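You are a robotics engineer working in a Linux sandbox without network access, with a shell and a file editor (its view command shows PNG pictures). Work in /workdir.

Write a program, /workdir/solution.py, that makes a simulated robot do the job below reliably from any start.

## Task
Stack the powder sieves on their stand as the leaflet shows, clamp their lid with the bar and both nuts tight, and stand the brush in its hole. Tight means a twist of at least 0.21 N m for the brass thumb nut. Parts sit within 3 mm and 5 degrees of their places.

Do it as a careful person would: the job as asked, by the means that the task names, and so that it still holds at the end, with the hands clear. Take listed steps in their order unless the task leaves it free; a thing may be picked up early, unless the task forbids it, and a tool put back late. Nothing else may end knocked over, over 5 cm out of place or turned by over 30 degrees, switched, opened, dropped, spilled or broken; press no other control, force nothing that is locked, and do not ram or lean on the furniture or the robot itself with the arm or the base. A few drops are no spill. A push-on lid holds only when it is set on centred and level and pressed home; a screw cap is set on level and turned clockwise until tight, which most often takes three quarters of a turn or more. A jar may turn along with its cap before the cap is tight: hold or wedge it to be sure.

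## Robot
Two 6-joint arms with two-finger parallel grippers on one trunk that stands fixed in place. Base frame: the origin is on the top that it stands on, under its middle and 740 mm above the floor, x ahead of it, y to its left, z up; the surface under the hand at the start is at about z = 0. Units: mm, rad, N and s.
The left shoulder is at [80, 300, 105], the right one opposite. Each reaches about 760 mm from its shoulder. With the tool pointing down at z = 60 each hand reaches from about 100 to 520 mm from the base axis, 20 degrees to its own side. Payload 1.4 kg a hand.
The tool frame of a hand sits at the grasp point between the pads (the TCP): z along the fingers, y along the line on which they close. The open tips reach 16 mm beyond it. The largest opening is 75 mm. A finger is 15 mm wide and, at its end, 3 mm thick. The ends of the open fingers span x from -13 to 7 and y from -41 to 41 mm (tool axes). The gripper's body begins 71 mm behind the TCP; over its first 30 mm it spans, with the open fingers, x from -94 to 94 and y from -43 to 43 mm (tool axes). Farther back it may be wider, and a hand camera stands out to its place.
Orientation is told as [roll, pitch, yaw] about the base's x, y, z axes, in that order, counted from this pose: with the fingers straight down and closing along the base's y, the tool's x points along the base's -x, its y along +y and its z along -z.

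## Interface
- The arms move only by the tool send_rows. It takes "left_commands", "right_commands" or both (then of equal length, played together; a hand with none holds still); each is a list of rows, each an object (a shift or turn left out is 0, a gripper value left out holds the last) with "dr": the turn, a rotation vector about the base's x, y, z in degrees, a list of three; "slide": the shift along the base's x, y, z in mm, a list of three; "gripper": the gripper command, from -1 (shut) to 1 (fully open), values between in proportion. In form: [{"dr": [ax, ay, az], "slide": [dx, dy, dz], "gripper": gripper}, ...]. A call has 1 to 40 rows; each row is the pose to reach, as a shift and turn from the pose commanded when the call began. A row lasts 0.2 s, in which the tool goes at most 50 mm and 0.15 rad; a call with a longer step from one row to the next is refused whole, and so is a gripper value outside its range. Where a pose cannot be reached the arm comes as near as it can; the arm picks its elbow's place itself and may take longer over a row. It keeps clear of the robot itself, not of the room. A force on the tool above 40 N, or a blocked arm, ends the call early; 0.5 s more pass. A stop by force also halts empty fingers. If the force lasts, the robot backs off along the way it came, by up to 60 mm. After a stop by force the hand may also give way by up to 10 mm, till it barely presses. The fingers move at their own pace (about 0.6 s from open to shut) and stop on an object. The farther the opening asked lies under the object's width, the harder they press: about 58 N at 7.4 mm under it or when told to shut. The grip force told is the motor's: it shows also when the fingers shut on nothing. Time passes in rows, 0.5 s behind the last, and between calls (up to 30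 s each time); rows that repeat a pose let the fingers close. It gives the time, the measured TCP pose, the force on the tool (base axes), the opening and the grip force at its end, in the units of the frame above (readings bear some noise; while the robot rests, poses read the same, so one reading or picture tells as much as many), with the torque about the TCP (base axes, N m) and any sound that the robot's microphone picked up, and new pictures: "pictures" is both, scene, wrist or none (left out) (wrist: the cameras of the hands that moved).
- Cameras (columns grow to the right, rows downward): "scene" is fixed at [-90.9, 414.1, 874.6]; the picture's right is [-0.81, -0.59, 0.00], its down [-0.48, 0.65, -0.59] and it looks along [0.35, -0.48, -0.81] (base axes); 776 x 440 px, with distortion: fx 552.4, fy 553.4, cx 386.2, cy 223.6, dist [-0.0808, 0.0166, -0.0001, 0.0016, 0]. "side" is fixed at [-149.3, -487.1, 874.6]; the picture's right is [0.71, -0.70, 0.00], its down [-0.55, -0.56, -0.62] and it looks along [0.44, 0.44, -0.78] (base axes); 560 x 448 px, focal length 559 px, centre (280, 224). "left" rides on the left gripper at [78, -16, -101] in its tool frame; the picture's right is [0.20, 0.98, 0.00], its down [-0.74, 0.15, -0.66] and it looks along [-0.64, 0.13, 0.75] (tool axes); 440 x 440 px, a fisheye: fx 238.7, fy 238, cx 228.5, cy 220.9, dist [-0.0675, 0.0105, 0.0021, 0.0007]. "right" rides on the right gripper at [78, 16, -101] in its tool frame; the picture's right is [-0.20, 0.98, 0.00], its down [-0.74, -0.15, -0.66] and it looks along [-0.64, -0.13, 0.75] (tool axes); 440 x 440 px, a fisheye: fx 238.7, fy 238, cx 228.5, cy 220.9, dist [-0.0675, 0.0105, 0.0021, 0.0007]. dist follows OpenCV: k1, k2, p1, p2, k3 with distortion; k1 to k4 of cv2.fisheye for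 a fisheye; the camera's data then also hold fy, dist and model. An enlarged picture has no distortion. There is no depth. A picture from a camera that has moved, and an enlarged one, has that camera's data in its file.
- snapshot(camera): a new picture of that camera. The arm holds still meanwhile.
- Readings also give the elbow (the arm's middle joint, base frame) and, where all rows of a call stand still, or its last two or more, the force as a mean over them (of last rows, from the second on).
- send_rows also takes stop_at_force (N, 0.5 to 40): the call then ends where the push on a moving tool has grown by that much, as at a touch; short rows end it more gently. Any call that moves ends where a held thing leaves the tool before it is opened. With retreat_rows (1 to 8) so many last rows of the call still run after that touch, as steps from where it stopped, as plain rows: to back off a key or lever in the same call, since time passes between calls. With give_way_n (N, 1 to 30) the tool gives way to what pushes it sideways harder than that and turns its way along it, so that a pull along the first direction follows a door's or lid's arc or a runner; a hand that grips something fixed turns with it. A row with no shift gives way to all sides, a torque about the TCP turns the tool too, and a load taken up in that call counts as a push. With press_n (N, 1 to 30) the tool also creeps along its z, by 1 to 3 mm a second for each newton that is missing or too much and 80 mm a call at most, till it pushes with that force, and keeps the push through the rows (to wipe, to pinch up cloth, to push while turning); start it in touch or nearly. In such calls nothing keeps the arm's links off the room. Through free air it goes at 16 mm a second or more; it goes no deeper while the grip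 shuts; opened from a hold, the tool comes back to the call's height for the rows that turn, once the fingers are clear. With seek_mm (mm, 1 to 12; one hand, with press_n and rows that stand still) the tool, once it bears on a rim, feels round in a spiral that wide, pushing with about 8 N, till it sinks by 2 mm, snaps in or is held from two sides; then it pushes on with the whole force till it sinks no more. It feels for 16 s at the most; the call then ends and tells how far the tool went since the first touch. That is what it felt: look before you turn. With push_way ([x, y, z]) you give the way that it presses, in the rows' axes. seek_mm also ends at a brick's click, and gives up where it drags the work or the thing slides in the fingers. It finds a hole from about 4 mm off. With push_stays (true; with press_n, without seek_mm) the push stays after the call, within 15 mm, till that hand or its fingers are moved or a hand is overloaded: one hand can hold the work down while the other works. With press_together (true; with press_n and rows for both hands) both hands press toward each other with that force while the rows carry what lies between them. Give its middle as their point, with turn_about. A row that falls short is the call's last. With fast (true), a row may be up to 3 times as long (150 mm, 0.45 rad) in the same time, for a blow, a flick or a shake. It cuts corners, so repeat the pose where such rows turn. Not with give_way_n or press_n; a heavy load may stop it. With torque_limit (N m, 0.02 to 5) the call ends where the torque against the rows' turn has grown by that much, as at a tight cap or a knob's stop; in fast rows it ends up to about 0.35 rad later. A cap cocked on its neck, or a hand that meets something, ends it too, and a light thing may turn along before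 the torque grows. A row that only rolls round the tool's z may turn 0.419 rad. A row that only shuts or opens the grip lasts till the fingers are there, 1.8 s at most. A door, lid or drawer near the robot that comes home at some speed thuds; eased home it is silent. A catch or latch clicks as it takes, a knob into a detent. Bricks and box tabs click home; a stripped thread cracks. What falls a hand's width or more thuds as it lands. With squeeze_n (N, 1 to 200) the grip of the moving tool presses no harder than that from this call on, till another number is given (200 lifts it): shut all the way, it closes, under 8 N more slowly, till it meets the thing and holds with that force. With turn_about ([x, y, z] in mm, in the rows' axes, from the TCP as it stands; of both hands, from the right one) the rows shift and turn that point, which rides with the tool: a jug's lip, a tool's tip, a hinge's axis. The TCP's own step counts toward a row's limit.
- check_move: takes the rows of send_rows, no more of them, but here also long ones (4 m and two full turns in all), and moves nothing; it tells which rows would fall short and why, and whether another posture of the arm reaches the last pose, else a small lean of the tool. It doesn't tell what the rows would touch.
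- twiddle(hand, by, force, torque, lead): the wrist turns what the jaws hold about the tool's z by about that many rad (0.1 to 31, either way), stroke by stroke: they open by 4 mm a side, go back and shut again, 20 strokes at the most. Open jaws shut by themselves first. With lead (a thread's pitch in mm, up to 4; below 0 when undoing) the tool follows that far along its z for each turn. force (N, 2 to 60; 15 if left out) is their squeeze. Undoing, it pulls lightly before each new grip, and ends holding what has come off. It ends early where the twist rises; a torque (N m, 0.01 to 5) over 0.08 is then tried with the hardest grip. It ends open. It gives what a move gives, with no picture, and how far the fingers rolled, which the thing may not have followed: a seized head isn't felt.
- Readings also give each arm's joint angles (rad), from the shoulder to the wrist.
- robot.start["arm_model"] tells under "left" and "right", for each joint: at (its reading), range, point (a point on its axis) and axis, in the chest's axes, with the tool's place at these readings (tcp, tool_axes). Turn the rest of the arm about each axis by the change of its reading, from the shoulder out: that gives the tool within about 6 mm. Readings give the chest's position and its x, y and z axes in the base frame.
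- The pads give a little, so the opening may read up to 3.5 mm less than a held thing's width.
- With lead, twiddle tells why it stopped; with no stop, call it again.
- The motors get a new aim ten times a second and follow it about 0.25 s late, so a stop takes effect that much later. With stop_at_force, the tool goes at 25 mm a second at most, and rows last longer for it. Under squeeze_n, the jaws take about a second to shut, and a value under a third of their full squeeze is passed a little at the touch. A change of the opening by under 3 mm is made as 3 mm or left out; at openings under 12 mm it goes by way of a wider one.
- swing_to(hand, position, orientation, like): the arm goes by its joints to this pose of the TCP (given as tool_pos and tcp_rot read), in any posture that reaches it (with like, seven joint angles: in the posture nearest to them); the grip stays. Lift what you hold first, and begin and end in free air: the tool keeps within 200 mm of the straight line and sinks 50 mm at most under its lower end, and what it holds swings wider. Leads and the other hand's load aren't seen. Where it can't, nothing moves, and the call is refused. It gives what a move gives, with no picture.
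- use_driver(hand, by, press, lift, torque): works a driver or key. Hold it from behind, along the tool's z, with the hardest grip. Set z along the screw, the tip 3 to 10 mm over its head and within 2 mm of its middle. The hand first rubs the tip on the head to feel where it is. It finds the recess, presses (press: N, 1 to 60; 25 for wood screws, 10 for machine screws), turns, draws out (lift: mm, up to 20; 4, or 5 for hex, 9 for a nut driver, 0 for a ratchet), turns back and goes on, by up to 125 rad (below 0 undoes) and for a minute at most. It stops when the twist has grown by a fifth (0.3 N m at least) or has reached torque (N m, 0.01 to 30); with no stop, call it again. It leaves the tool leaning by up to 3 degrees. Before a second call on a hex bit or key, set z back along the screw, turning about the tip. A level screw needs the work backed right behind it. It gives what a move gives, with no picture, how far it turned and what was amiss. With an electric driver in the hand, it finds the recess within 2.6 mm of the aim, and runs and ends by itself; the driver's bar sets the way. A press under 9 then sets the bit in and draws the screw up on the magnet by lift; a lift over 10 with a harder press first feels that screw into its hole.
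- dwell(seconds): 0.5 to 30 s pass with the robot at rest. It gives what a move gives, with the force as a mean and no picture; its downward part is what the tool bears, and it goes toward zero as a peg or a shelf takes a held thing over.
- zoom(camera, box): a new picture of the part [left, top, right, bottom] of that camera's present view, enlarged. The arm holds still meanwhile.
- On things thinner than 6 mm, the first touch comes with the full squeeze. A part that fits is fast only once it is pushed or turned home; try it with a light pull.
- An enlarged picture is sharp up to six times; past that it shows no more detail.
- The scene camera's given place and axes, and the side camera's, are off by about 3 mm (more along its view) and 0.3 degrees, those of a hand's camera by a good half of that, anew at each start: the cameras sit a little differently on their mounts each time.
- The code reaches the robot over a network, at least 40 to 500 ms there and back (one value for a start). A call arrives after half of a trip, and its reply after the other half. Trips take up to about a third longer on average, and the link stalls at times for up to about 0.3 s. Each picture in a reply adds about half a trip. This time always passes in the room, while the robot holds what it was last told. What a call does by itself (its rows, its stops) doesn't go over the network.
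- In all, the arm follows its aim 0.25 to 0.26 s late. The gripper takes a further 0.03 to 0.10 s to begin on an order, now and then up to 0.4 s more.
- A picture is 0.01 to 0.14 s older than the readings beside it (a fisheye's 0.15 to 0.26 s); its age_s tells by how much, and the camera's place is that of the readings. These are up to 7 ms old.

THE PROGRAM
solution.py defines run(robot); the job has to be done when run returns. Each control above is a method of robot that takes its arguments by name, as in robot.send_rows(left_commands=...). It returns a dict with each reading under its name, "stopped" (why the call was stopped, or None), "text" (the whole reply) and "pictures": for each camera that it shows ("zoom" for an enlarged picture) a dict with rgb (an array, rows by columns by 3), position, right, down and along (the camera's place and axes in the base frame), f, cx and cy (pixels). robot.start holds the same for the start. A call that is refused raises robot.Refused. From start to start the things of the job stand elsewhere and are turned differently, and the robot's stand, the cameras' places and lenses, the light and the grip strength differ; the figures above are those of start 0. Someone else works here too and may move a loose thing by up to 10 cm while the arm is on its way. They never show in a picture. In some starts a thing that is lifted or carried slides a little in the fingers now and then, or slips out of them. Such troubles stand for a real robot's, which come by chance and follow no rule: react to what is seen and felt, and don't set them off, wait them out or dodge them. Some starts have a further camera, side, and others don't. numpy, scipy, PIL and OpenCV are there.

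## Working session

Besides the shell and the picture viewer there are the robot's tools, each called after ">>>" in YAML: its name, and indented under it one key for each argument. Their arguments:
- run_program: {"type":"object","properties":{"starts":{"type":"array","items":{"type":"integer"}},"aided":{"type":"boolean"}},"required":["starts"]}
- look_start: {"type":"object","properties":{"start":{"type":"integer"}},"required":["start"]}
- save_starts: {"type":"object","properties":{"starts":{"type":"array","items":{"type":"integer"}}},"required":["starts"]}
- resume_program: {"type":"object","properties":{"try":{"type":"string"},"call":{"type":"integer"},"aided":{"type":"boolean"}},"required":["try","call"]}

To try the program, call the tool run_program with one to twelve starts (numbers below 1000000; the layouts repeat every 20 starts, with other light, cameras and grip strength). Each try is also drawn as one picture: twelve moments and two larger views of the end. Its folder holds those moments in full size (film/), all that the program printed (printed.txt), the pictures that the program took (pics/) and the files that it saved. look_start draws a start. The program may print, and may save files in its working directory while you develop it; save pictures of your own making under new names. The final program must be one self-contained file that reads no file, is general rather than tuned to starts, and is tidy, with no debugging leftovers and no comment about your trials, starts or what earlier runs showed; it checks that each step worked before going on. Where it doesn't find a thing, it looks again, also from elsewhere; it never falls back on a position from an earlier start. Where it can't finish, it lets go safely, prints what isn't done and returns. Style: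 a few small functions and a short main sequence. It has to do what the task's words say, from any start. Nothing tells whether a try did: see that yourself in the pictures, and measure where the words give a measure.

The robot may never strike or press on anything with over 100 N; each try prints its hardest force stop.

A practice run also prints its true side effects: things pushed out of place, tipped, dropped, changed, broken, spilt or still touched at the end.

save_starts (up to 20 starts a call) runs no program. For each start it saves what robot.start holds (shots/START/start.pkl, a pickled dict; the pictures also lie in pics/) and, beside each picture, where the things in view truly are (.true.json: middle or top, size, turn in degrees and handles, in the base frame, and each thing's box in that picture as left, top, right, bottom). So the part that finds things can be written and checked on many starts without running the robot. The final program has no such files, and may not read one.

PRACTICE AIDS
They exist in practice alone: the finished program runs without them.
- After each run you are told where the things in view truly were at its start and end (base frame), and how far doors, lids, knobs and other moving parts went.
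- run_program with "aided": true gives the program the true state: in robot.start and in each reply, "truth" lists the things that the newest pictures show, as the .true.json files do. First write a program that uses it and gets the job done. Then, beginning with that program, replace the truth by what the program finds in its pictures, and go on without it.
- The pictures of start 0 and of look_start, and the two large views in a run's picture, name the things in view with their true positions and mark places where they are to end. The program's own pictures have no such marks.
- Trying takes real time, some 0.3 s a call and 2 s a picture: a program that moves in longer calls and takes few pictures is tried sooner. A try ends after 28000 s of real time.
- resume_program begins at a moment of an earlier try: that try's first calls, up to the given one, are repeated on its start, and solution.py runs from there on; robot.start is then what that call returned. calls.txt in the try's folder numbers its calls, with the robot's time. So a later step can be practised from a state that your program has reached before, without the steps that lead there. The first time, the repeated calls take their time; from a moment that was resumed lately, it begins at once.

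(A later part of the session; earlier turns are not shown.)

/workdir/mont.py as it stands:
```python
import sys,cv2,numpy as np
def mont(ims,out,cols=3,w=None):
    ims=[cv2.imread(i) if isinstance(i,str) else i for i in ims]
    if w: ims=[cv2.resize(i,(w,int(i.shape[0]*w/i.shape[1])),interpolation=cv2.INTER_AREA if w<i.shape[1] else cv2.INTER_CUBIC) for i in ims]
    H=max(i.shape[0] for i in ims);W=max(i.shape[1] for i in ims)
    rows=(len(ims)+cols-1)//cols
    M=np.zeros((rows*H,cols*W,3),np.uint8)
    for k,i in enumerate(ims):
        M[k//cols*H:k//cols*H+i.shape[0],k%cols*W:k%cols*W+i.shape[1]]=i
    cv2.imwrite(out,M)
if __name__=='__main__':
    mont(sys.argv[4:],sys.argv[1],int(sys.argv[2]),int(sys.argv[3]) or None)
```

```bash
cd /workdir; cat src/3_arm.py src/4_room.py
```

```text
# ---------------------------------------------------------------- the arms

FRICTION = np.array([1.5, 1.5, 2.5, 6, 8, 8]) * 1e-3
FINGER_RIM = [(7, 16, 3), (7, -6, 5), (7, -52, 24), (7, -66, 24), (-94, -66, 24), (-94, -55, 24), (-60, -42, 19),
              (-44, -28, 14), (-25, -8, 6), (-6, 16, 3), (7, 16, 3)]


@lru_cache
def hand_parts(gap):
    """Points that outline each finger and the gripper's body."""
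    rims = [(0, FINGER_RIM), (1, FINGER_RIM), (0.33, FINGER_RIM[5:8]), (0.67, FINGER_RIM[5:8])]
    fingers = [[[(x, k * (gap / 2 + outer * thick), z) for x, z, thick in rim] for outer, rim in rims]
               + [[(7, k * (gap / 2 + 24), -53), (-90, k * (gap / 2 + 24), -53)]] for k in (-1, 1)]
    body = [[(x, y, z) for x, y in ((3, 42), (3, -42), (-90, -42), (-90, 42), (3, 42))] for z in (-68, -95)]
    return [np.array([p for rim in part for a, b in zip(rim, rim[1:]) for p in [a, *path([a, b], 7)[0]]])
            for part in fingers + [body]]


def raised(q):
    """Joint angles that hold the hand high up on the same bearing."""
    return q * (1, 0, 0, 0, 1, 1) + (0, -0.35, 1.2, 1.3, 0, 0)


def command(motions, grip=None, **options):
    """Send each arm its poses as the motors tell them; tells whether a stop that was asked for ended the motion."""
    count = max(map(len, motions.values()))
    for first in range(0, count, 25):
        parts = {arm: (poses + poses[-1:] * count)[first:min(first + 25, count)] for arm, poses in motions.items()}
        reply = next(iter(parts)).robot.send_rows(**ChainMap(*(arm.rows(parts[arm], grip) for arm in parts)), **options)
        cut_short = reply['stopped'] or 'short' in reply['text'] and 'the arm fell short'
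        for arm, poses in parts.items():
            arm.read(reply)
            arm.aim = arm.reading if cut_short else poses[-1]
        if cut_short and 'asked' not in cut_short:
            raise Trouble(cut_short)
        if cut_short:
            return True
    return False


class Arm:
    """One arm: its kinematics, corrected by what its camera has seen, and its motions."""

    def __init__(self, robot, side):
        self.robot, self.side, self.sign = robot, side, 1 if side == 'left' else -1
        model, chest = robot.start['arm_model'][side], np.array(robot.start['chest position'])
        self.used = used = [i for i, axis in enumerate(model['axis']) if norm(axis) > 0.5]
        self.rest, self.limits = np.array(model['at'])[used], np.array(model['range'])[used].T
        self.pivots, self.axes = np.array(model['point'])[used] + chest, unit(np.array(model['axis'])[used])
        self.rest_tool = pose(model['tcp'] + chest, rot(rotvec(np.transpose(model['tool_axes']))))
        self.offsets, self.base = np.zeros(6), np.array([-270.0, -25.0, 0.0])
        self.sightings, self.bias, self.drift = [], np.zeros(6), pose()
        self.load, self.held, self.manner, self.lean, self.trail = None, pose(), None, 0, []
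        self.other, self.white = None, np.array([205, 190, 165])
        self.read(robot.start)
        self.aim = self.reading
        self.lens = picture = robot.start['pictures'][side]
        axes = rot(rotvec(np.transpose([picture['right'], picture['down'], picture['along']])))
        self.mount = inv(self.reading) @ pose(picture['position'], axes)
        fingers, _ = View(picture, self.mount).fit(FINGERS, pose(), np.repeat([3, 0.001], 3), reaches=(8, 5, 3, 2))
        self.mount = inv(fingers) @ self.mount

    def read(self, reply):
        axes = Rotation.from_euler('xyz', reply[self.side + '_tcp_rot']).as_matrix() @ DOWN
        self.reading = pose(reply[self.side + '_tool_pos'], axes)
        self.q = self.solve(self.reading, np.array(reply[self.side + '_joint angles'])[self.used])[0]
        self.gap, self.moment = reply[self.side + '_finger_gap'], reply[self.side + '_moment']

    def chain(self, q):
        """The tool's pose as the motors tell it, and each joint's place and axis."""
        T, pivots, axes = np.broadcast_to(np.eye(4), q.shape[:-1] + (4, 4)), [], []
        for i, (pivot, axis) in enumerate(zip(self.pivots, self.axes)):
            pivots.append(T[..., :3, :3] @ pivot + T[..., :3, 3])
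            axes.append(T[..., :3, :3] @ axis)
            angle, cross = (q[..., i] - self.rest[i])[..., None, None], np.cross(np.eye(3), axis)
            screw = np.zeros((4, 4))
            screw[:3, :3], screw[:3, 3] = cross, -cross @ pivot
            T = T @ (np.eye(4) + np.sin(angle) * screw + (1 - np.cos(angle)) * screw @ screw)
        return T @ self.rest_tool, np.stack(pivots, -2), np.stack(axes, -2)

    def solve(self, T, q):
        for _ in range(40):
            at, pivots, axes = self.chain(q)
            error = difference(T, at) * np.repeat([1, 200], 3)
            if abs(error).max() < 0.01:
                break
            J = np.concatenate([np.cross(axes, at[..., None, :3, 3] - pivots), 200 * axes], -1)
            step = np.linalg.solve(J @ np.swapaxes(J, -1, -2) + 20 * np.eye(6), J @ error[..., None])[..., 0]
            q = np.clip(q + step / np.maximum(1, abs(step).max(-1, keepdims=True) / 0.5),
                        self.limits[0] - 0.2, self.limits[1] + 0.2)
        return q, abs(error).max(-1) < 0.3

    def tool(self, q=None):
        """Where the tool truly is."""
        return self.drift @ pose(self.base) @ self.chain((self.q if q is None else q) + self.offsets)[0]

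    def joints(self, T):
        """Joint readings that bring the tool to T, and how far they stay from their limits."""
        T = inv(self.drift @ pose(self.base)) @ np.asarray(T)
        q = np.tile(self.rest, T.shape[:-2] + (1,))
        wrist = T[..., :3, 3] - 170 * T[..., :3, 2] - 44 * T[..., :3, 0] - self.pivots[0]
        q[..., 0] = np.arctan2(wrist[..., 1], wrist[..., 0]) * self.axes[0, 2]
        q[..., 5] = np.clip(-difference(T, self.chain(q)[0])[..., 5] * -self.axes[5, 2], -2, 2)
        q, reached = self.solve(T, q)
        q = q - self.offsets
        return q, np.where(reached, np.minimum(q - self.limits[0], self.limits[1] - q).min(-1), -1)

    def learn(self):
        """Refit the joint errors and the base's place, now that the camera has told where the tool is."""
        self.sightings.append((self.q, self.tool()))
        q, seen = map(np.array, zip(*self.sightings))

        def misfit(x):
            errors = difference(pose(x[6:]) @ self.chain(q + x[:6])[0], seen) / np.repeat([1.5, 0.005], 3)
            return np.r_[errors.ravel(), x[:6] / [0.05, 0.04, 0.04, 0.04, 0.04, 0.05], x[8] / 3]

        x = least_squares(misfit, np.r_[self.offsets, self.base], loss='soft_l1', f_scale=2).x
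        self.offsets, self.base = x[:6], x[6:]
        self.drift = seen[-1] @ inv(self.tool()) @ self.drift

    def look(self, points=None, margin=0):
        """A picture of the hand's camera, enlarged on the points and a margin round them if any are given."""
        camera = self.tool() @ self.mount
        if points is None:
            picture = self.robot.snapshot(camera=self.side)['pictures'][self.side]
        else:
            size = self.lens['rgb'].shape[1::-1]
            pixels = np.clip(View(self.lens, camera).project(points), 0, size)
            margin *= self.lens['f'] / norm(points - camera[:3, 3], axis=1).mean()
            middle, half = (pixels.min(0) + pixels.max(0)) / 2, max(np.ptp(pixels, axis=0).max() / 2 + margin, 30)
            box = np.clip([middle - half, middle + half], 0, size).astype(int)
            picture = self.robot.zoom(camera=self.side, box=box.ravel().tolist())['pictures']['zoom']
        hands = [apply(arm.tool(), part) for arm in (self, self.other) for part in hand_parts(round(arm.gap))]
        return View(picture, camera).without(*(part for part in hands if apply(inv(camera), part)[:, 2].max() > 50))

    def rows(self, poses, grip=None):
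        """This arm's commands for these poses; a turn of more than half round is counted on."""
        rows, last = [], np.zeros(3)
        for shift, spin in difference(np.array(poses), self.aim).reshape(-1, 2, 3):
            last = min(spin, spin - 2 * np.pi * unit(spin), key=lambda spin: norm(spin - last))
            rows.append({'slide': shift.tolist(), 'dr': np.degrees(last).tolist()})
        if grip is not None:
            rows[0]['gripper'] = grip / 37.5 - 1
        return {self.side + '_commands': rows}

    def track(self, corners, step=30):
        """Poses to command for a way through these joint angles, each joint led by its friction."""
        way, last = [], self.q
        lag = self.solve(self.aim, self.q)[0] - self.q - self.bias
        if norm(lag) > 0.025:
            way += list(self.q + self.bias + np.linspace(lag, 0 * lag, 2 + int(norm(lag) / 0.05))[1:])
        for q in corners:
            ends = self.chain(np.linspace(last, q, 5))[0]
            moves = difference(ends[1:], ends[:-1])
            count = 1 + int(4 * max(norm(moves[:, :3], axis=1).max() / step, norm(moves[:, 3:], axis=1).max() / 0.11))
            lead = FRICTION * np.clip((q - last) / 0.002, -1, 1)
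            way += list(np.linspace(last, q, count + 1)[1:] + lead + self.bias)
            last = q
        return list(self.chain(np.clip(way + way[-1:], self.limits[0] + 0.005, self.limits[1] - 0.005))[0])

    def follow(self, corners, step=30, **options):
        return command({self: self.track(corners, step)}, **options)

    def settle(self, T, within=0.6, step=30, **options):
        """Go to T and work off what the soft joints leave over."""
        q, margin = self.joints(T)
        if margin < 0:
            raise Trouble('out of reach')
        for _ in range(6):
            self.follow([q], step, **options)
            error = difference(self.tool(), T)
            if norm(error[:3]) < within and norm(error[3:]) < within / 60:
                break
            self.bias = np.clip(self.bias + 0.35 * (q - self.q), -0.05, 0.05)

    def glide(self, T, step, **options):
        """Go straight to T, by so many millimetres a row."""
        start = self.tool()
        move = difference(T, start)
        shares = np.linspace(0, 1, 2 + int(norm(move[:3]) / 15))[1:]
        q, margin = self.joints([pose(start[:3, 3] + k * move[:3], rot(k * move[3:]) @ start[:3, :3]) for k in shares])
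        if margin.min() < 0:
            raise Trouble('out of reach')
        return self.follow(q, step, **options)

    def feel_down(self, T):
        """Lower the tool to T, or till it touches. As it sets off, the joints' friction may feel like a light touch."""
        if not self.glide(lift(15) @ T, 4, stop_at_force=20):
            self.glide(T, 4, stop_at_force=8)

    def advance(self, way, within=1):
        """Go on to the last pose of this way, and keep the way in mind."""
        self.trail = list(way)
        self.settle(way[-1], within, 10)

    def back_out(self):
        way, self.trail = self.trail[::-1], []
        if way:
            self.follow(self.joints(way)[0], 10)

    def grip(self, gap):
        command({self: [self.aim] * 3}, gap)

    def open(self, gap):
        if abs(self.gap - gap) > 4:
            self.grip(gap)

    def holds(self):
        return self.manner.gaps[0] < self.gap < self.manner.gaps[1]

    def body(self, q, gap, skip=()):
        """Balls that outline the hand, its load and the forearm at these joint angles."""
        T, pivots, _ = self.chain(q)
        camera, points = np.array([84, -17 * self.sign, -108]), list(hand_parts(round(gap)))
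        if self.load and self.load not in skip:
            points.append(apply(self.held, PARTS[self.load].shape.points[::5]))
        balls = np.vstack([np.pad(np.vstack(points), ((0, 0), (0, 1))), [(*camera, 21)],
                           [(-44, 0, z, 33) for z in range(-100, -200, -20)],
                           [(*p, 7) for p in path([(-15, 0, -125), camera], 12)[0]]])
        hand = spread(T, balls[:, :3])
        links = np.moveaxis(np.vstack([np.linspace(pivots[..., i, :], pivots[..., i + 1, :], n)
                                       for i, n in ((2, 9), (3, 3))]), 0, -2)
        return np.concatenate([hand, links], -2), np.r_[balls[:, 3], [42] * 12], pivots

    def placed(self, q, gap, skip=()):
        """The same balls where they truly are."""
        points, radii, _ = self.body(q + self.offsets, gap, skip)
        return apply(self.drift, points + self.base), radii

    def carrying(self, T):
        """The tool's pose that brings the held part to T."""
        return T @ inv(self.held)

    def beside(self, x, y, z, yaw, lean):
        """A tool pose that is given in the robot's frame as for the left arm."""
        return pose(self.base) @ hand_pose((x, y * self.sign, z), yaw * self.sign, lean)

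    def home(self):
        return self.beside(300, 380, 280, 10, 35)

    def can_follow(self, corners):
        """The robot's own word on whether it can go this way."""
        poses = self.track(corners)
        return 'fall short' not in self.robot.check_move(**self.rows(poses[::-1][::1 + len(poses) // 40][::-1]))['text']

    def can_reach(self, *corners):
        return self.can_follow([raised(self.q), raised(corners[0]), *corners])


# ---------------------------------------------------------------- the room

FURNITURE = [(Shape([BOARD, *(Prism(0, y - 15, 999, 300, 0, 0, 120) for y in (-880, 880))], step=999), pose()),
             (Shape([Prism(100, 0, 100, 330, 0, -50, 285)], step=999), pose((246, 0, 0)) @ turn(Y, 20))]
MOUNTS = Shape([drum(50, 0, 50), drum(42, 0, 130, -8), drum(45, 0, 300, -50),
                drum(58, 0, 110, 60, 300), drum(58, 0, 110, 60, -300)])


class Room:
    """The two arms, what stands where, and the ways between it."""

    def __init__(self, robot):
        self.arms = left, right = Arm(robot, 'left'), Arm(robot, 'right')
        left.other, right.other, self.robot = right, left, robot
        self.stand, self.stack, self.last_seen = pose(), [], None
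        self.loose, self.things, self.looks = list(PARTS), {}, {}

    def lost(self):
        return [name for name in self.loose if name not in (*self.things, *(arm.load for arm in self.arms))]

    def miss(self, name):
        """Take the part for lost."""
        self.last_seen = self.things.pop(name)[:3, 3]

    def route(self, name):
        """The part's route onto the stand as that stands now."""
        route = PARTS[name].route
        return route._replace(goal=self.stand @ route.goal, way=list(route.way @ self.stand[:3, :3].T))

    def solids(self, skip=()):
        things = [(PARTS[name].shape, T) for name, T in self.things.items() if name not in skip]
        return [(stand_shape(*self.stack), self.stand), *things]

    def clearances(self, arm, q, gap, skip=(), others=None):
        """The room between the arm at these joint angles and the table, each thing and the robot itself."""
        points, radii = arm.placed(q, gap, skip)
        gaps = [points[..., 2]] + [shape.distance(apply(inv(T), points)) for shape, T in FURNITURE + self.solids(skip)]
        balls, sizes = arm.other.placed(arm.other.q if others is None else others, arm.other.gap, skip)
        gaps.append(np.min([cKDTree(balls[..., sizes == size, :].reshape(-1, 3)).query(points, 1, 0.05, 2, 160)[0]
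                            - size - 25 for size in np.unique(sizes)], 0).clip(None, 999))
        mounts = MOUNTS.distance(points - arm.base)
        points, _, pivots = arm.body(q, gap, skip)
        hand, bone = points - pivots[..., 1:2, :], unit(pivots[..., 2:3, :] - pivots[..., 1:2, :])
        upper_arm = norm(hand - np.maximum((hand * bone).sum(-1, keepdims=True), 0) * bone, axis=-1) - 52
        upper_arm[..., -12:] = 999
        return (np.stack([*gaps, mounts, upper_arm], -2) - radii).min(-1) * ([1] * len(gaps) + [2, 3])

    def ease(self, arm, poses, gap, floor=0, **options):
        """How easily the hand follows each row of poses from each of them on; it needs most room where it comes in."""
        q, margin = arm.joints(poses)
        room, good = np.zeros(margin.shape), np.minimum(margin, margin[:, -1:]) > 0
        if good.any():
            gaps = self.clearances(arm, q[good], gap, **options)
            room[good] = np.minimum(gaps.min(1), gaps[:, 0] - floor)
        onward = np.minimum.accumulate(np.minimum(120 * margin, room + 5)[:, ::-1], 1)[:, ::-1]
        return np.minimum(onward, 0.4 * room + 5)

    def ways(self, arm, ends, wish):
        """Free ways between two sets of joint angles, the shortest first, with so much room to spare."""
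        spare = self.clearances(arm, ends, arm.gap)
        wishes = wish + np.eye(spare.shape[1])[0] * (100 if self.lost() else 38)

        def roomy(q):
            near_ends = (spare[:, None] + 20 * norm(q - ends[:, None], axis=2, keepdims=True)).min(0)
            return (self.clearances(arm, q, arm.gap) > np.minimum(wishes, near_ends) - 2).all(1)

        @lru_cache(None)
        def free(i, j):
            q = np.linspace(stops[i], stops[j], 4 + int(abs(stops[i] - stops[j]).max() / 0.04))
            return all(roomy(q[k::4]).all() for k in (2, 0, 1, 3))

        near = ends[0] + CHANCE.uniform(-1, 2, (90, 1)).clip(0, 1) * (ends[1] - ends[0])
        pull = CHANCE.uniform(0, 1.1, (len(near), 1)) * CHANCE.uniform(0.6, 1.2, near.shape)
        stops = near + pull * (raised(near) - near) + CHANCE.normal(0, 0.08, near.shape)
        stops = stops.clip(arm.limits[0] + 0.05, arm.limits[1] - 0.05)
        stops = np.vstack([ends, raised(ends), stops[roomy(stops)]])
        lengths = norm(stops[:, None] - stops, axis=2)
        pairs = sorted(permutations(range(len(stops)), 2), key=lambda ij: lengths[(0, *ij), (*ij, 1)].sum())
        for i, j in islice(((i, j) for i, j in pairs if free(0, i) and free(j, 1)), 300):
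            if free(i, j):
                yield stops[[i, j, 1]]

    def travel(self, arm, T):
        """Bring the tool to T; the tighter the way, the slower."""
        arm.drift = pose()
        goal, margin = arm.joints(T)
        if min(self.clearances(arm, goal, arm.gap).min(), margin) < 0 or not arm.can_reach(goal):
            raise NoWay('there is no room for the hand')
        for wish in (25, 25, 15, 8):
            for way in islice(self.ways(arm, np.array([arm.q, goal]), wish), 8):
                if arm.can_follow(way):
                    return arm.follow(way, wish + 5)
        raise NoWay('there is no free way')

    def park(self, *arms):
        """Bring the hands out of the way; one that is hemmed in goes after the other."""
        for excused, arm in product((NoWay, ()), arms):
            arm.drift = pose()
            if norm((arm.tool() - arm.home())[:3, 3]) > 30:
                with suppress(excused):
                    self.travel(arm, arm.home())
```

```bash
cd /workdir; cat src/5_finding.py; cat dev_common.py; cat build.sh
```

```text
# ---------------------------------------------------------------- finding

UPRIGHT = {BAR: [turn(Z, yaw) @ lift(8) for yaw in range(0, 180, 10)],
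           BRUSH: [pose(), *(turn(Z, yaw) @ turn(X, 5) for yaw in range(0, 360, 90))]}
OUTLOOKS = (240, 200, 295, -45, 36), (170, 170, 300, -25, 42), (250, 290, 280, -60, 33), (330, 300, 290, -80, 36)


def sight_stand(arm, view, shape, guesses, doubt=1):
    """The stand's pose, if it shows near one of the guesses."""
    slack = np.repeat([10, 0.035], 3)
    T, share = max((view.search(shape, T, doubt * slack, T @ lift(80), 2) for T in guesses), key=lambda found: found[1])
    if share > 0.35:
        T, share = arm.look(apply(T, shape.points), 10).search(shape, T, slack, T @ lift(80))
        if share > 0.5:
            return T


def get_bearings(arm, view):
    """Teach the arm its errors by a look at the stand, if that shows."""
    spots = [(0, 0, 0)] if arm.sightings else product((-30, 30), (-90, 0, 90), [0])
    T = sight_stand(arm, view, stand_shape(), map(pose, spots), 1 if len(arm.sightings) > 1 else 3)
    if T is not None:
        arm.drift = inv(T) @ arm.drift
        arm.learn()


def calibrate(arm):
    """Raise the hand and look at the stand from several sides."""
    arm.follow(arm.joints([arm.beside(395, 300, 165, 0, 8), arm.home()])[0])
    for place in OUTLOOKS:
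        arm.drift = pose()
        arm.follow([arm.joints(arm.beside(*place))[0]])
        get_bearings(arm, arm.look())
    arm.follow([arm.joints(arm.home())[0]])
    if not arm.sightings:
        raise Trouble('the stand is not to be seen')


def table_top(room, step):
    """A grid of the spots where a loose part may lie."""
    base = room.arms[0].base * (1, 1, 0)
    spots = np.array(list(product(np.arange(50, 560, step), np.arange(-500, 500, step), [0]))) + base
    return spots[(MOUNTS.distance(spots - base + 20 * Z) > 15) & (spots[:, 0] < 235)
                 & (stand_shape().distance(apply(inv(room.stand), spots + 45 * Z)) > 10)]


def rests(shape, may_have_fallen):
    """The ways in which a part may rest on a level top."""
    tilts = FALLS[shape].tilts if may_have_fallen else {}
    return UPRIGHT.get(shape, [pose()]) + [turn(Z, 360 * k / count) @ shape.lying(degrees)
                                           for degrees, count in tilts.items() for k in range(count)]


def supports(room, spots):
    """The frames on which a part may rest at these spots: level, or tipped over the board's edge."""
    beyond, *beside = (BOARD.distance(spots + step - 99 * Z) for step in (0, X, Y))
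    hinges = unit(np.c_[beyond - beside[1], beside[0] - beyond, 0 * beyond])
    edge = (abs(beyond - 12) < 30) & (hinges[:, 1] < 0.9)
    on_plate = PLATE.distance(apply(inv(room.stand), spots + 22 * Z)) < 0
    places = [spots + np.outer(np.where(on_plate, PLATE_TOP, BOARD_TOP * (beyond < 5)), Z), *[spots[edge] + 8 * Z] * 2]
    poses = np.tile(pose(), (sum(map(len, places)), 1, 1))
    poses[:, :3, 3] = np.vstack(places)
    poses[:, :3, :3] = rot(np.vstack([0 * hinges, 0.25 * hinges[edge], 0.47 * hinges[edge]]))
    return poses


def in_sight(room, view, spots, tools=pose()):
    """Which spots show well in the view, when it is carried along with these poses.

    A part that may have fallen has to be seen at a slant, to tell which side is up.
    """
    rays = (tools @ view.camera)[..., None, :3, 3] - spots
    seen, steep = view.shows((spots - tools[..., None, :3, 3]) @ tools[..., :3, :3]), unit(rays)[..., 2]
    return seen & (norm(rays, axis=-1) < 460) & (steep > 0.6) & ((steep < 0.9) | (room.last_seen is None))


def go_and_look(room, spots, weights):
    """Bring a hand to where its camera takes in the most of these spots; gives that arm."""
    options = []
    for arm in room.arms:
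        arm.drift = pose()
        tools = arm.tool(CHANCE.uniform((-1.4, -0.9, 0.5, 0.7, 0.9, -1.9), (1.4, 0.8, 2, 1.48, 2.24, 1.9), (5000, 6)))
        x, y, z = (tools[:, :3, 3] - arm.base).T
        looks_down = (tools @ arm.mount)[:, 2, 2] < -0.5
        tools = tools[(x > 90) & (abs(y * arm.sign - 220) < 220) & (abs(z - 240) < 100) & looks_down]
        cover = in_sight(room, View(arm.lens, arm.mount).without(*hand_parts(75)), spots, tools) @ weights
        best = np.argsort(-cover)[:60]
        roomy = room.ease(arm, tools[best, None], 75, floor=100)[:, 0] > 13
        options += [(cover[i], arm, tools[i]) for i in best[roomy]]
    for _, arm, T in sorted(options, key=lambda option: -option[0])[:20]:
        with suppress(NoWay):
            arm.open(75)
            room.travel(arm, T)
            return arm
    raise Trouble('there is no place to look from')


def check_stand(room):
    """Look whether the stand has been moved, and if so, to where."""
    shape = stand_shape(*room.stack)
    for _ in range(4):
        arm = go_and_look(room, spots := apply(room.stand, PLATE.rim(PLATE_TOP) * (1.5, 1.5, 1)), np.ones(len(spots)))
        view = arm.look()
        T = sight_stand(arm, view, shape, [room.stand])
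        if T is None:
            T = sight_stand(arm, view, shape, [room.stand @ pose((x, y, 0)) @ turn(Z, yaw) for x, y, yaw
                                               in product((-70, 0, 70), (-70, 0, 70), (-20, 0, 20))], 2)
        if T is not None:
            shift = difference(T, room.stand) * (1, 1, 0, 0, 0, 1)
            if norm(shift / (8, 8, 1, 1, 1, 0.05)) > 1:
                room.stand = pose(shift[:3]) @ room.stand @ moved(shift * (0, 0, 0, 0, 0, 1))
            return
    raise Trouble('the stand is not to be seen')


def mismatch(name, shape, tint, mesh=0):
    """How ill a shape, colour and floor suit the part; under 1 it may be that part."""
    seen, wanted = (np.log(np.add(colour, 0.04 + 0.15 * max(colour))) for colour in (tint, PARTS[name].colour))
    error = seen - wanted
    floor = np.clip({'pan': 1.5, 'white': -1.5}.get(name, 0) * mesh, -0.3, 1)
    colour = np.hypot(error.mean() / 0.7, norm(error - error.mean()) / 0.42)
    return colour + floor + 9 * (shape is not PARTS[name].shape)


def possible_poses(room, view, shape):
    """Batches of poses at which a part may rest in this view. One that went missing at its goal may well sit there."""
    spots, route = table_top(room, 4), room.route(room.loose[0])
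    frames = supports(room, spots[in_sight(room, view, spots + 25 * Z)])
    frames = frames[view.facing(frames) > 0.45]
    batches = [frames @ rest for rest in rests(shape, room.last_seen is not None)]
    if room.last_seen is not None and norm((room.last_seen - route.goal[:3, 3])[:2]) < 80:
        shifts = product(range(-8, 9, 4), range(-8, 9, 4), (0, 5))
        batches.append(np.array([route.goal @ pose(shift) @ turn(Z, route.yaws[0]) for shift in shifts]))
    return batches


def candidates(room, arm, view, part):
    """Poses at which the picture seems to show a loose part of this one's shape."""
    def likely(T):
        tint = view.tint(part, T, arm.white)
        return min(mismatch(other, part.shape, tint) for other in room.loose) < 1.3

    batches, fits = possible_poses(room, view, part.shape), 0
    poses, scores = np.vstack(batches), np.concatenate([view.scan(part.shape, batch) for batch in batches])
    middles = poses[:, :3] @ np.r_[part.shape.points.mean(0), 1]
    for _ in range(60):
        if fits == 10 or not scores.max(initial=0) > 0.15:
            return
        T = poses[scores.argmax()]
        scores[norm(middles - middles[scores.argmax()], axis=1) < 22] = 0
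        if likely(T):
            fits += 1
            T, share = view.fit(part.shape, T, (5, 5, 5, *np.multiply(part.sway, (1, 1, 2))), reaches=(4, 3, 2, 2))
            if share > 0.7 * part.shape.sure and likely(T):
                yield T


def inspect(room, arm, part, T):
    """A closer look at a part that seems to lie at T; gives its pose, the share that is found, and its looks."""
    shape, slack, guesses = part.shape, (5, 5, 5, *part.sway), [T]
    if room.last_seen is not None and FALLS[shape].tilts:
        guesses += [pose(shape.footing(T)) @ rest for rest in rests(shape, True)]
    view = arm.look(np.vstack([apply(guess, shape.points) for guess in guesses]), 14)
    fits = sorted((view.search(shape, guess, slack, tries=0) for guess in guesses), key=lambda found: -found[1])
    T, share = max((view.search(shape, T, slack, tries=4) for T, _ in fits[:6]),
                   key=lambda found: (found[1] - 0.25) * len(view.outline(shape, found[0])[0]))
    sunk = max(-BOARD.distance(apply(T, shape.points)).min(), 0)
    return lift(sunk) @ T, share * view.plain(shape, T), (shape, view.tint(part, T, arm.white), view.mesh(T))


def name_parts(room, found):
    """Share out the names among the found parts, by their looks and then by their nearness to each goal."""
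    costs = np.reshape([[mismatch(name, *look) + 1e-5 * norm((T - PARTS[name].route.goal)[:2, 3])
                         for name in room.loose] for T, look in found], (-1, len(room.loose)))
    pairs = [(room.loose[j], found[i]) for i, j in zip(*linear_sum_assignment(costs.clip(None, 1))) if costs[i, j] < 1]
    room.things, room.looks = ({name: entry[k] for name, entry in pairs} for k in (0, 1))


def pick_out(room, arm, view):
    """Note the new parts that show in the view, each after a closer look."""
    board = table_top(room, 15) + BOARD_TOP * Z
    board = board[(BOARD.distance(board - 99 * Z) < -15) & view.shows(board)]
    if len(board) > 40:
        arm.white = np.percentile(view.sample(view.project(board)[None])[0], 60, axis=0)
    found = [(T, room.looks[name]) for name, T in room.things.items()]

    def is_new(shape, T):
        solids = [(stand_shape(*room.stack), room.stand), *((look[0], other) for other, look in found)]
        return min(solid.distance(apply(inv(at) @ T, shape.points.mean(0))) for solid, at in solids) > 3

    for part in {PARTS[name].shape: PARTS[name] for name in room.lost()}.values():
        for T in candidates(room, arm, view, part):
            if is_new(part.shape, T):
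                T, share, look = inspect(room, arm, part, T)
                if share > part.shape.sure and is_new(part.shape, T):
                    found.append((T, look))
    name_parts(room, found)


def find(room):
    """Look over the table, first near where a part went missing, till all loose parts are found."""
    spots, near = table_top(room, 30) + 25 * Z, room.last_seen
    weights = np.ones(len(spots))
    if near is not None:
        spots = np.vstack([spots, *[room.route(room.loose[0]).goal[:3, 3] + 10 * Z] * 8])
        weights = 0.02 + np.exp(-(norm((spots - near)[:, :2], axis=1) / 130) ** 2)
    for _ in range(30):
        if room.lost():
            arm = go_and_look(room, spots, weights)
            view = arm.look()
            if near is None and view.shows(stand_shape().points).mean() > 0.7:
                get_bearings(arm, view)
                view = arm.look()
            pick_out(room, arm, view)
            weights[in_sight(room, view, spots)] *= 0.15
    if room.lost():
        raise Trouble('not found: ' + ', '.join(room.lost()))


# ======== dev
import pickle, os, traceback, time
np.set_printoptions(precision=1,suppress=True,linewidth=190)
OUT=open('log.txt','w')
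VIEWS=[]; G={'calls':0,'truth':[],'clock':0,'S':np.zeros(3)}
def log(*a): print(*a,file=OUT,flush=True)
def now(): return '[t%.0f c%d cpu%.0f %s]'%(G['clock'],G['calls'],time.process_time(),time.strftime('%H:%M'))
def vec(T): return np.r_[T[:3,3],np.degrees(rotvec(T[:3,:3]))]
class Proxy:
    def __init__(s,r): s.r=r; s.start=r.start; s.Refused=r.Refused
    def __getattr__(s,n):
        def f(**k):
            G['calls']+=1
            try: rep=getattr(s.r,n)(**k)
            except s.r.Refused as e: log('  REFUSED',n,str(e)[:200]); raise
            if n in('zoom','snapshot'): G['truth']=rep.get('truth') or []
            G['clock']=rep.get('clock',G['clock'])
            if n=='check_move' and 'fall short' in rep['text']: log('  short:',rep['text'][:170])
            return rep
        return f
def keep(v,tag,items=()):
    im=v.lens['rgb'][:,:,::-1].copy()
    im[v.depth<9e3]=im[v.depth<9e3]*.8+(30,0,0)
    for shape,T in items:
        for p in v.outline(shape,T)[1]: cv2.circle(im,(int(p[0]*16),int(p[1]*16)),10,(255,0,255),-1,cv2.LINE_AA,4)
    n=len(VIEWS); VIEWS.append(tag); cv2.imwrite('o%03d_%s.jpg'%(n,tag),im,[1,80])
    pickle.dump((tag,{k:x for k,x in v.lens.items() if k!='rgb'},cv2.imencode('.png',v.lens['rgb'])[1],v.camera,[i[1] for i in items],cv2.imencode('.png',np.uint16(v.depth))[1],[tuple(p) for p in G['room'].stack] if 'room' in G else []),open('o%03d_%s.pkl'%(n,tag),'wb')); return n
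NAMES={'steel sieve pan':'pan','sieve lid':'lid','clamp bar':'bar','sieve brush':'brush','brass thumb nut':'nut','sieve stand':'stand'}
def short(t): return NAMES.get(t['name'],t['name'].split()[0] if 'powder' in t['name'] else None)
def tagof(shape): return {id(SIEVE):'sieve',id(LID):'lid',id(NUT):'nut',id(BAR):'bar',id(BRUSH):'brush'}.get(id(shape),'stand')
def truly(tag,at=None):
    c=[(short(t),np.array(t['centre'])-G['S']-(0,-15*(tag=='stand'),t['size'][2]/2),t['tilt'],t['yaw']) for t in G['truth'] if short(t)==tag or tag=='sieve' and short(t) in SIEVES]
    if not c: return ''
    n,p,ti,y=min(c,key=lambda c:0 if at is None else norm(c[1]-at)); return 'TRUE %s %s t%d y%d'%(n,p,ti,y)
def note(a): return [l for l in a.reply['text'].split('\n') if not l.startswith(('left','right','chest','clock','truth')) and l]
_command=command
def command(motions,*a,**k):
    try: return _command(motions,*a,**k)
    finally:
        self=next(iter(motions))
        if note(self): log('  NOTE',self.side,str(note(self))[:400].replace('the commanded pose','cp').replace('the force on the tool changed by as much as was asked; cp now lies on the row\'s line, as far along as the tool got','touch'),'F',self.force,'gap',self.gap,'at',self.tool()[:3,3],now())
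        if __import__('sys')._getframe(1).f_code.co_name=='stroke':
            log('   step' if not a else '   shut',*['%s %s F%s M%.2f %.1f |'%(m.side[0],vec(m.tool()@inv(grasp(BY_FLATS,STROKE_LEAN)))[[0,1,2,5]],m.force,m.moment[2],m.gap) for m in G['room'].arms],now())
            if not a and G.get('aided') and (max(m.moment[2] for m in motions)>0.22 or G['calls']-G.get('peek',0)>40):
                G['peek']=G['calls']; self.robot.snapshot(camera='scene'); log('    peek',truly('nut',np.array([0,55,210])),truly('nut',np.array([0,-55,210])),truly('stand'),truly('bar'))
        if G['clock']>G.get('limit',2800): raise SystemError('watchdog')
SIEVES=tuple(WALLS)
_read=Arm.read
def _rd(self,reply): self.reply=reply; _read(self,reply)
Arm.read=_rd
Arm.force=property(lambda s:np.array(s.reply[s.side+'_contact_force']))
_grip=Arm.grip
def _g(self,gap):
    _grip(self,gap)
    if self.manner and gap==self.manner.hold: log('   grip',self.gap,self.reply[self.side+'_grasp_force'],'F',self.force)
Arm.grip=_g
_search=View.search
def _s(self,shape,T,slack,frame=None,tries=8):
    T2,share=_search(self,shape,T,slack,frame,tries); F=T if frame is None else frame
    if self.lens.get('model')!='fisheye':
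        n=keep(self,G['eye'][0]+tagof(shape),[(shape,T2)])
        log('   see',n,G['eye'][0],tagof(shape),'d',vec(inv(F)@T2@inv(T)@F),'%.2f'%share,'at',T2[:3,3],'t%.0f'%tilt(T2),truly(tagof(shape),T2[:3,3]))
    return T2,share
View.search=_s
_look=Arm.look
def _l(self,points=None,margin=0):
    G['eye']=self.side; v=_look(self,points,margin)
    if points is None: log(' view',keep(v,self.side[0]+'wide'),self.side,self.tool()[:3,3],now())
    return v
Arm.look=_l
_learn=Arm.learn
def _le(self):
    T=self.tool(); d=vec(T)-vec(inv(self.drift)@T); _learn(self); log('  learn',self.side,d[:3],'off',np.degrees(self.offsets),self.base+G['S'])
Arm.learn=_le
def wrap(name,after):
    f=globals()[name]
    def g(*a,**k):
        r=f(*a,**k); after(r,*a,**k); return r
    globals()[name]=g
wrap('cross_check',lambda T,room,arm,keys: log('  fused',vec(T),truly(tagof(PARTS[arm.load].shape),T[:3,3]),'F',arm.force))
wrap('pick_out',lambda r,room,*a: log('  lost',room.lost()))
wrap('plan',lambda p,room,name,T,route: log(' plan',name,T[:3,3],'t%.0f'%tilt(T),'route' if route else 'relay',p and (p.arm.side,p.grip.spot,p.lean,int(vec(p.start.end)[5]),len(p.start.way),int(p.start.ease),p.goal and (int(vec(p.goal.end)[5]),len(p.goal.way),int(p.goal.ease))),now()))
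wrap('let_go',lambda r,room,arm: log('  let go',now()))
wrap('watch',lambda r,room,arm,p,o: log('  watch from',(arm.other.tool()@arm.mount)[:3,3]-p,now()))
wrap('check_stand',lambda r,room: log('  stand',vec(room.stand),now()))
_ways=Room.ways
def _w(self,arm,ends,wish):
    if wish<25: log('  tight way',arm.side,wish,self.clearances(arm,ends,arm.gap).astype(int).tolist(),now())
    return _ways(self,arm,ends,wish)
Room.ways=_w
_print=print
def print(*a,**k):
    if k: return _print(*a,**k)
    _print(*a); log('PRINT',*a,now()); log('    ',' < '.join('%s'%f.name for f in traceback.extract_tb(__import__('sys').exc_info()[2])[::-1]))
_persist=persist
def persist(room,step,name):
    G['room']=room
    try: save(room,name.replace(' ','_'))
    except Exception: log(traceback.format_exc())
    _persist(room,step,name); log('DONE',name,now())
def save(room,tag):
    ds=[{k:(tuple(v) if k=='manner' and v else v) for k,v in a.__dict__.items() if k not in('robot','other')} for a in room.arms]
    pickle.dump((G['S'],ds,{k:([tuple(p) for p in v] if k=='stack' else {n:l[1:] for n,l in v.items()} if k=='looks' else v) for k,v in room.__dict__.items() if k not in('arms','robot')}),open('state_%s.pkl'%tag,'wb')); log('SAVED',tag,now())
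def restore(robot,path):
    G['S'],ds,rd=pickle.load(open('/workdir/runs/'+path,'rb')); room=Room.__new__(Room); room.arms=[]; room.robot=robot
    for d in ds:
        a=Arm.__new__(Arm); a.__dict__.update(d); a.robot=robot; a.manner=a.manner and Grip(*a.manner); room.arms.append(a)
    room.arms[0].other,room.arms[1].other=room.arms[1],room.arms[0]
    room.__dict__.update(rd); room.stack=[Prism(*p) for p in room.stack]; room.looks={n:(PARTS[n].shape,*l) for n,l in room.looks.items()}; G['room']=room
    return room
_run=run
def run(robot):
    robot=Proxy(robot); G['truth']=tr=robot.start.get('truth',[])
    G['aided']=bool(tr)
    if tr: G['S']=np.array([t['centre'] for t in tr if t['name']=='sieve stand'][0])*[1,1,0]+[0,15,0]
    log('S',G['S'],[(short(t),*(np.array(t['centre'])-G['S']).astype(int).tolist()) for t in tr if short(t)])
    try: _run(robot)
    except Exception: log(traceback.format_exc()); _print('CRASH',traceback.format_exc()[-200:])
    finally: log('END',now())
#!/bin/bash
cd /workdir; cat src/*.py "$@" > solution.py; python3 -m py_compile solution.py && wc -l solution.py
```

```bash
cd /workdir; ls runs/038_start108/pics | tail -12; ls runs/038_start108/pics | sed 's/.*_//' | sort | uniq -c; head -5 runs/038_start108/calls.txt; wc -l runs/038_start108/calls.txt; grep -n zoom runs/038_start108/calls.txt | tail -30 | cut -c1-120
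```

```text
964_zoom.json
964_zoom.png
969_zoom.json
969_zoom.png
981_zoom.json
981_zoom.png
988_zoom.json
988_zoom.png
989_zoom.json
989_zoom.png
990_zoom.json
990_zoom.png
      7 left.json
      7 left.png
      8 right.json
      8 right.png
      1 scene.json
      1 scene.png
      1 side.json
      1 side.png
    282 zoom.json
    282 zoom.png
1 2.7 s send_rows
2 5.4 s send_rows
3 5.6 s snapshot
4 7.4 s zoom
5 10.2 s send_rows
1312 runs/038_start108/calls.txt
963:963 1260.5 s zoom
964:964 1260.9 s zoom
967:967 1265.0 s zoom
978:978 1294.0 s zoom
983:983 1299.0 s zoom
990:990 1308.6 s zoom
994:994 1312.4 s zoom
1003:1003 1323.3 s zoom
1004:1004 1323.8 s zoom
1008:1008 1330.4 s zoom
1009:1009 1331.0 s zoom
1245:1245 1736.7 s zoom
1249:1249 1740.9 s zoom
1255:1255 1748.6 s zoom
1262:1262 1767.0 s zoom
1263:1263 1767.5 s zoom
1264:1264 1767.9 s zoom
1279:1279 1784.6 s zoom
1280:1280 1785.2 s zoom
1281:1281 1786.2 s zoom
1282:1282 1786.7 s zoom
1288:1288 1792.6 s zoom
1289:1289 1793.1 s zoom
1290:1290 1794.2 s zoom
1291:1291 1794.7 s zoom
1299:1299 1804.5 s zoom
1300:1300 1805.0 s zoom
1301:1301 1806.2 s zoom
1302:1302 1806.6 s zoom
1305:1305 1810.7 s zoom
```

```bash
cd /workdir; ls runs/038_start108/pics/*.png | sed 's/.*\///' | sort -n | tail -42 | tr '\n' ' '; P=runs/038_start108/pics; python3 mont.py v/m108.png 4 400 $(ls $P/*.png | awk -F/ '{print $NF}' | sort -n | tail -16 | sed "s#^#$P/#")
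```

```text
989_zoom.png 990_zoom.png 1001_zoom.png 1002_zoom.png 1003_zoom.png 1004_zoom.png 1011_zoom.png 1012_zoom.png 1013_zoom.png 1014_zoom.png 1022_zoom.png 1023_zoom.png 1024_zoom.png 1025_zoom.png 1028_zoom.png 1040_zoom.png 1045_zoom.png 1052_zoom.png 1056_zoom.png 1065_zoom.png 1066_zoom.png 1070_zoom.png 1071_zoom.png 1312_zoom.png 1316_zoom.png 1323_zoom.png 1330_zoom.png 1331_zoom.png 1332_zoom.png 1347_zoom.png 1348_zoom.png 1349_zoom.png 1350_zoom.png 1356_zoom.png 1357_zoom.png 1358_zoom.png 1359_zoom.png 1367_zoom.png 1368_zoom.png 1369_zoom.png 1370_zoom.png 1373_zoom.png 
```

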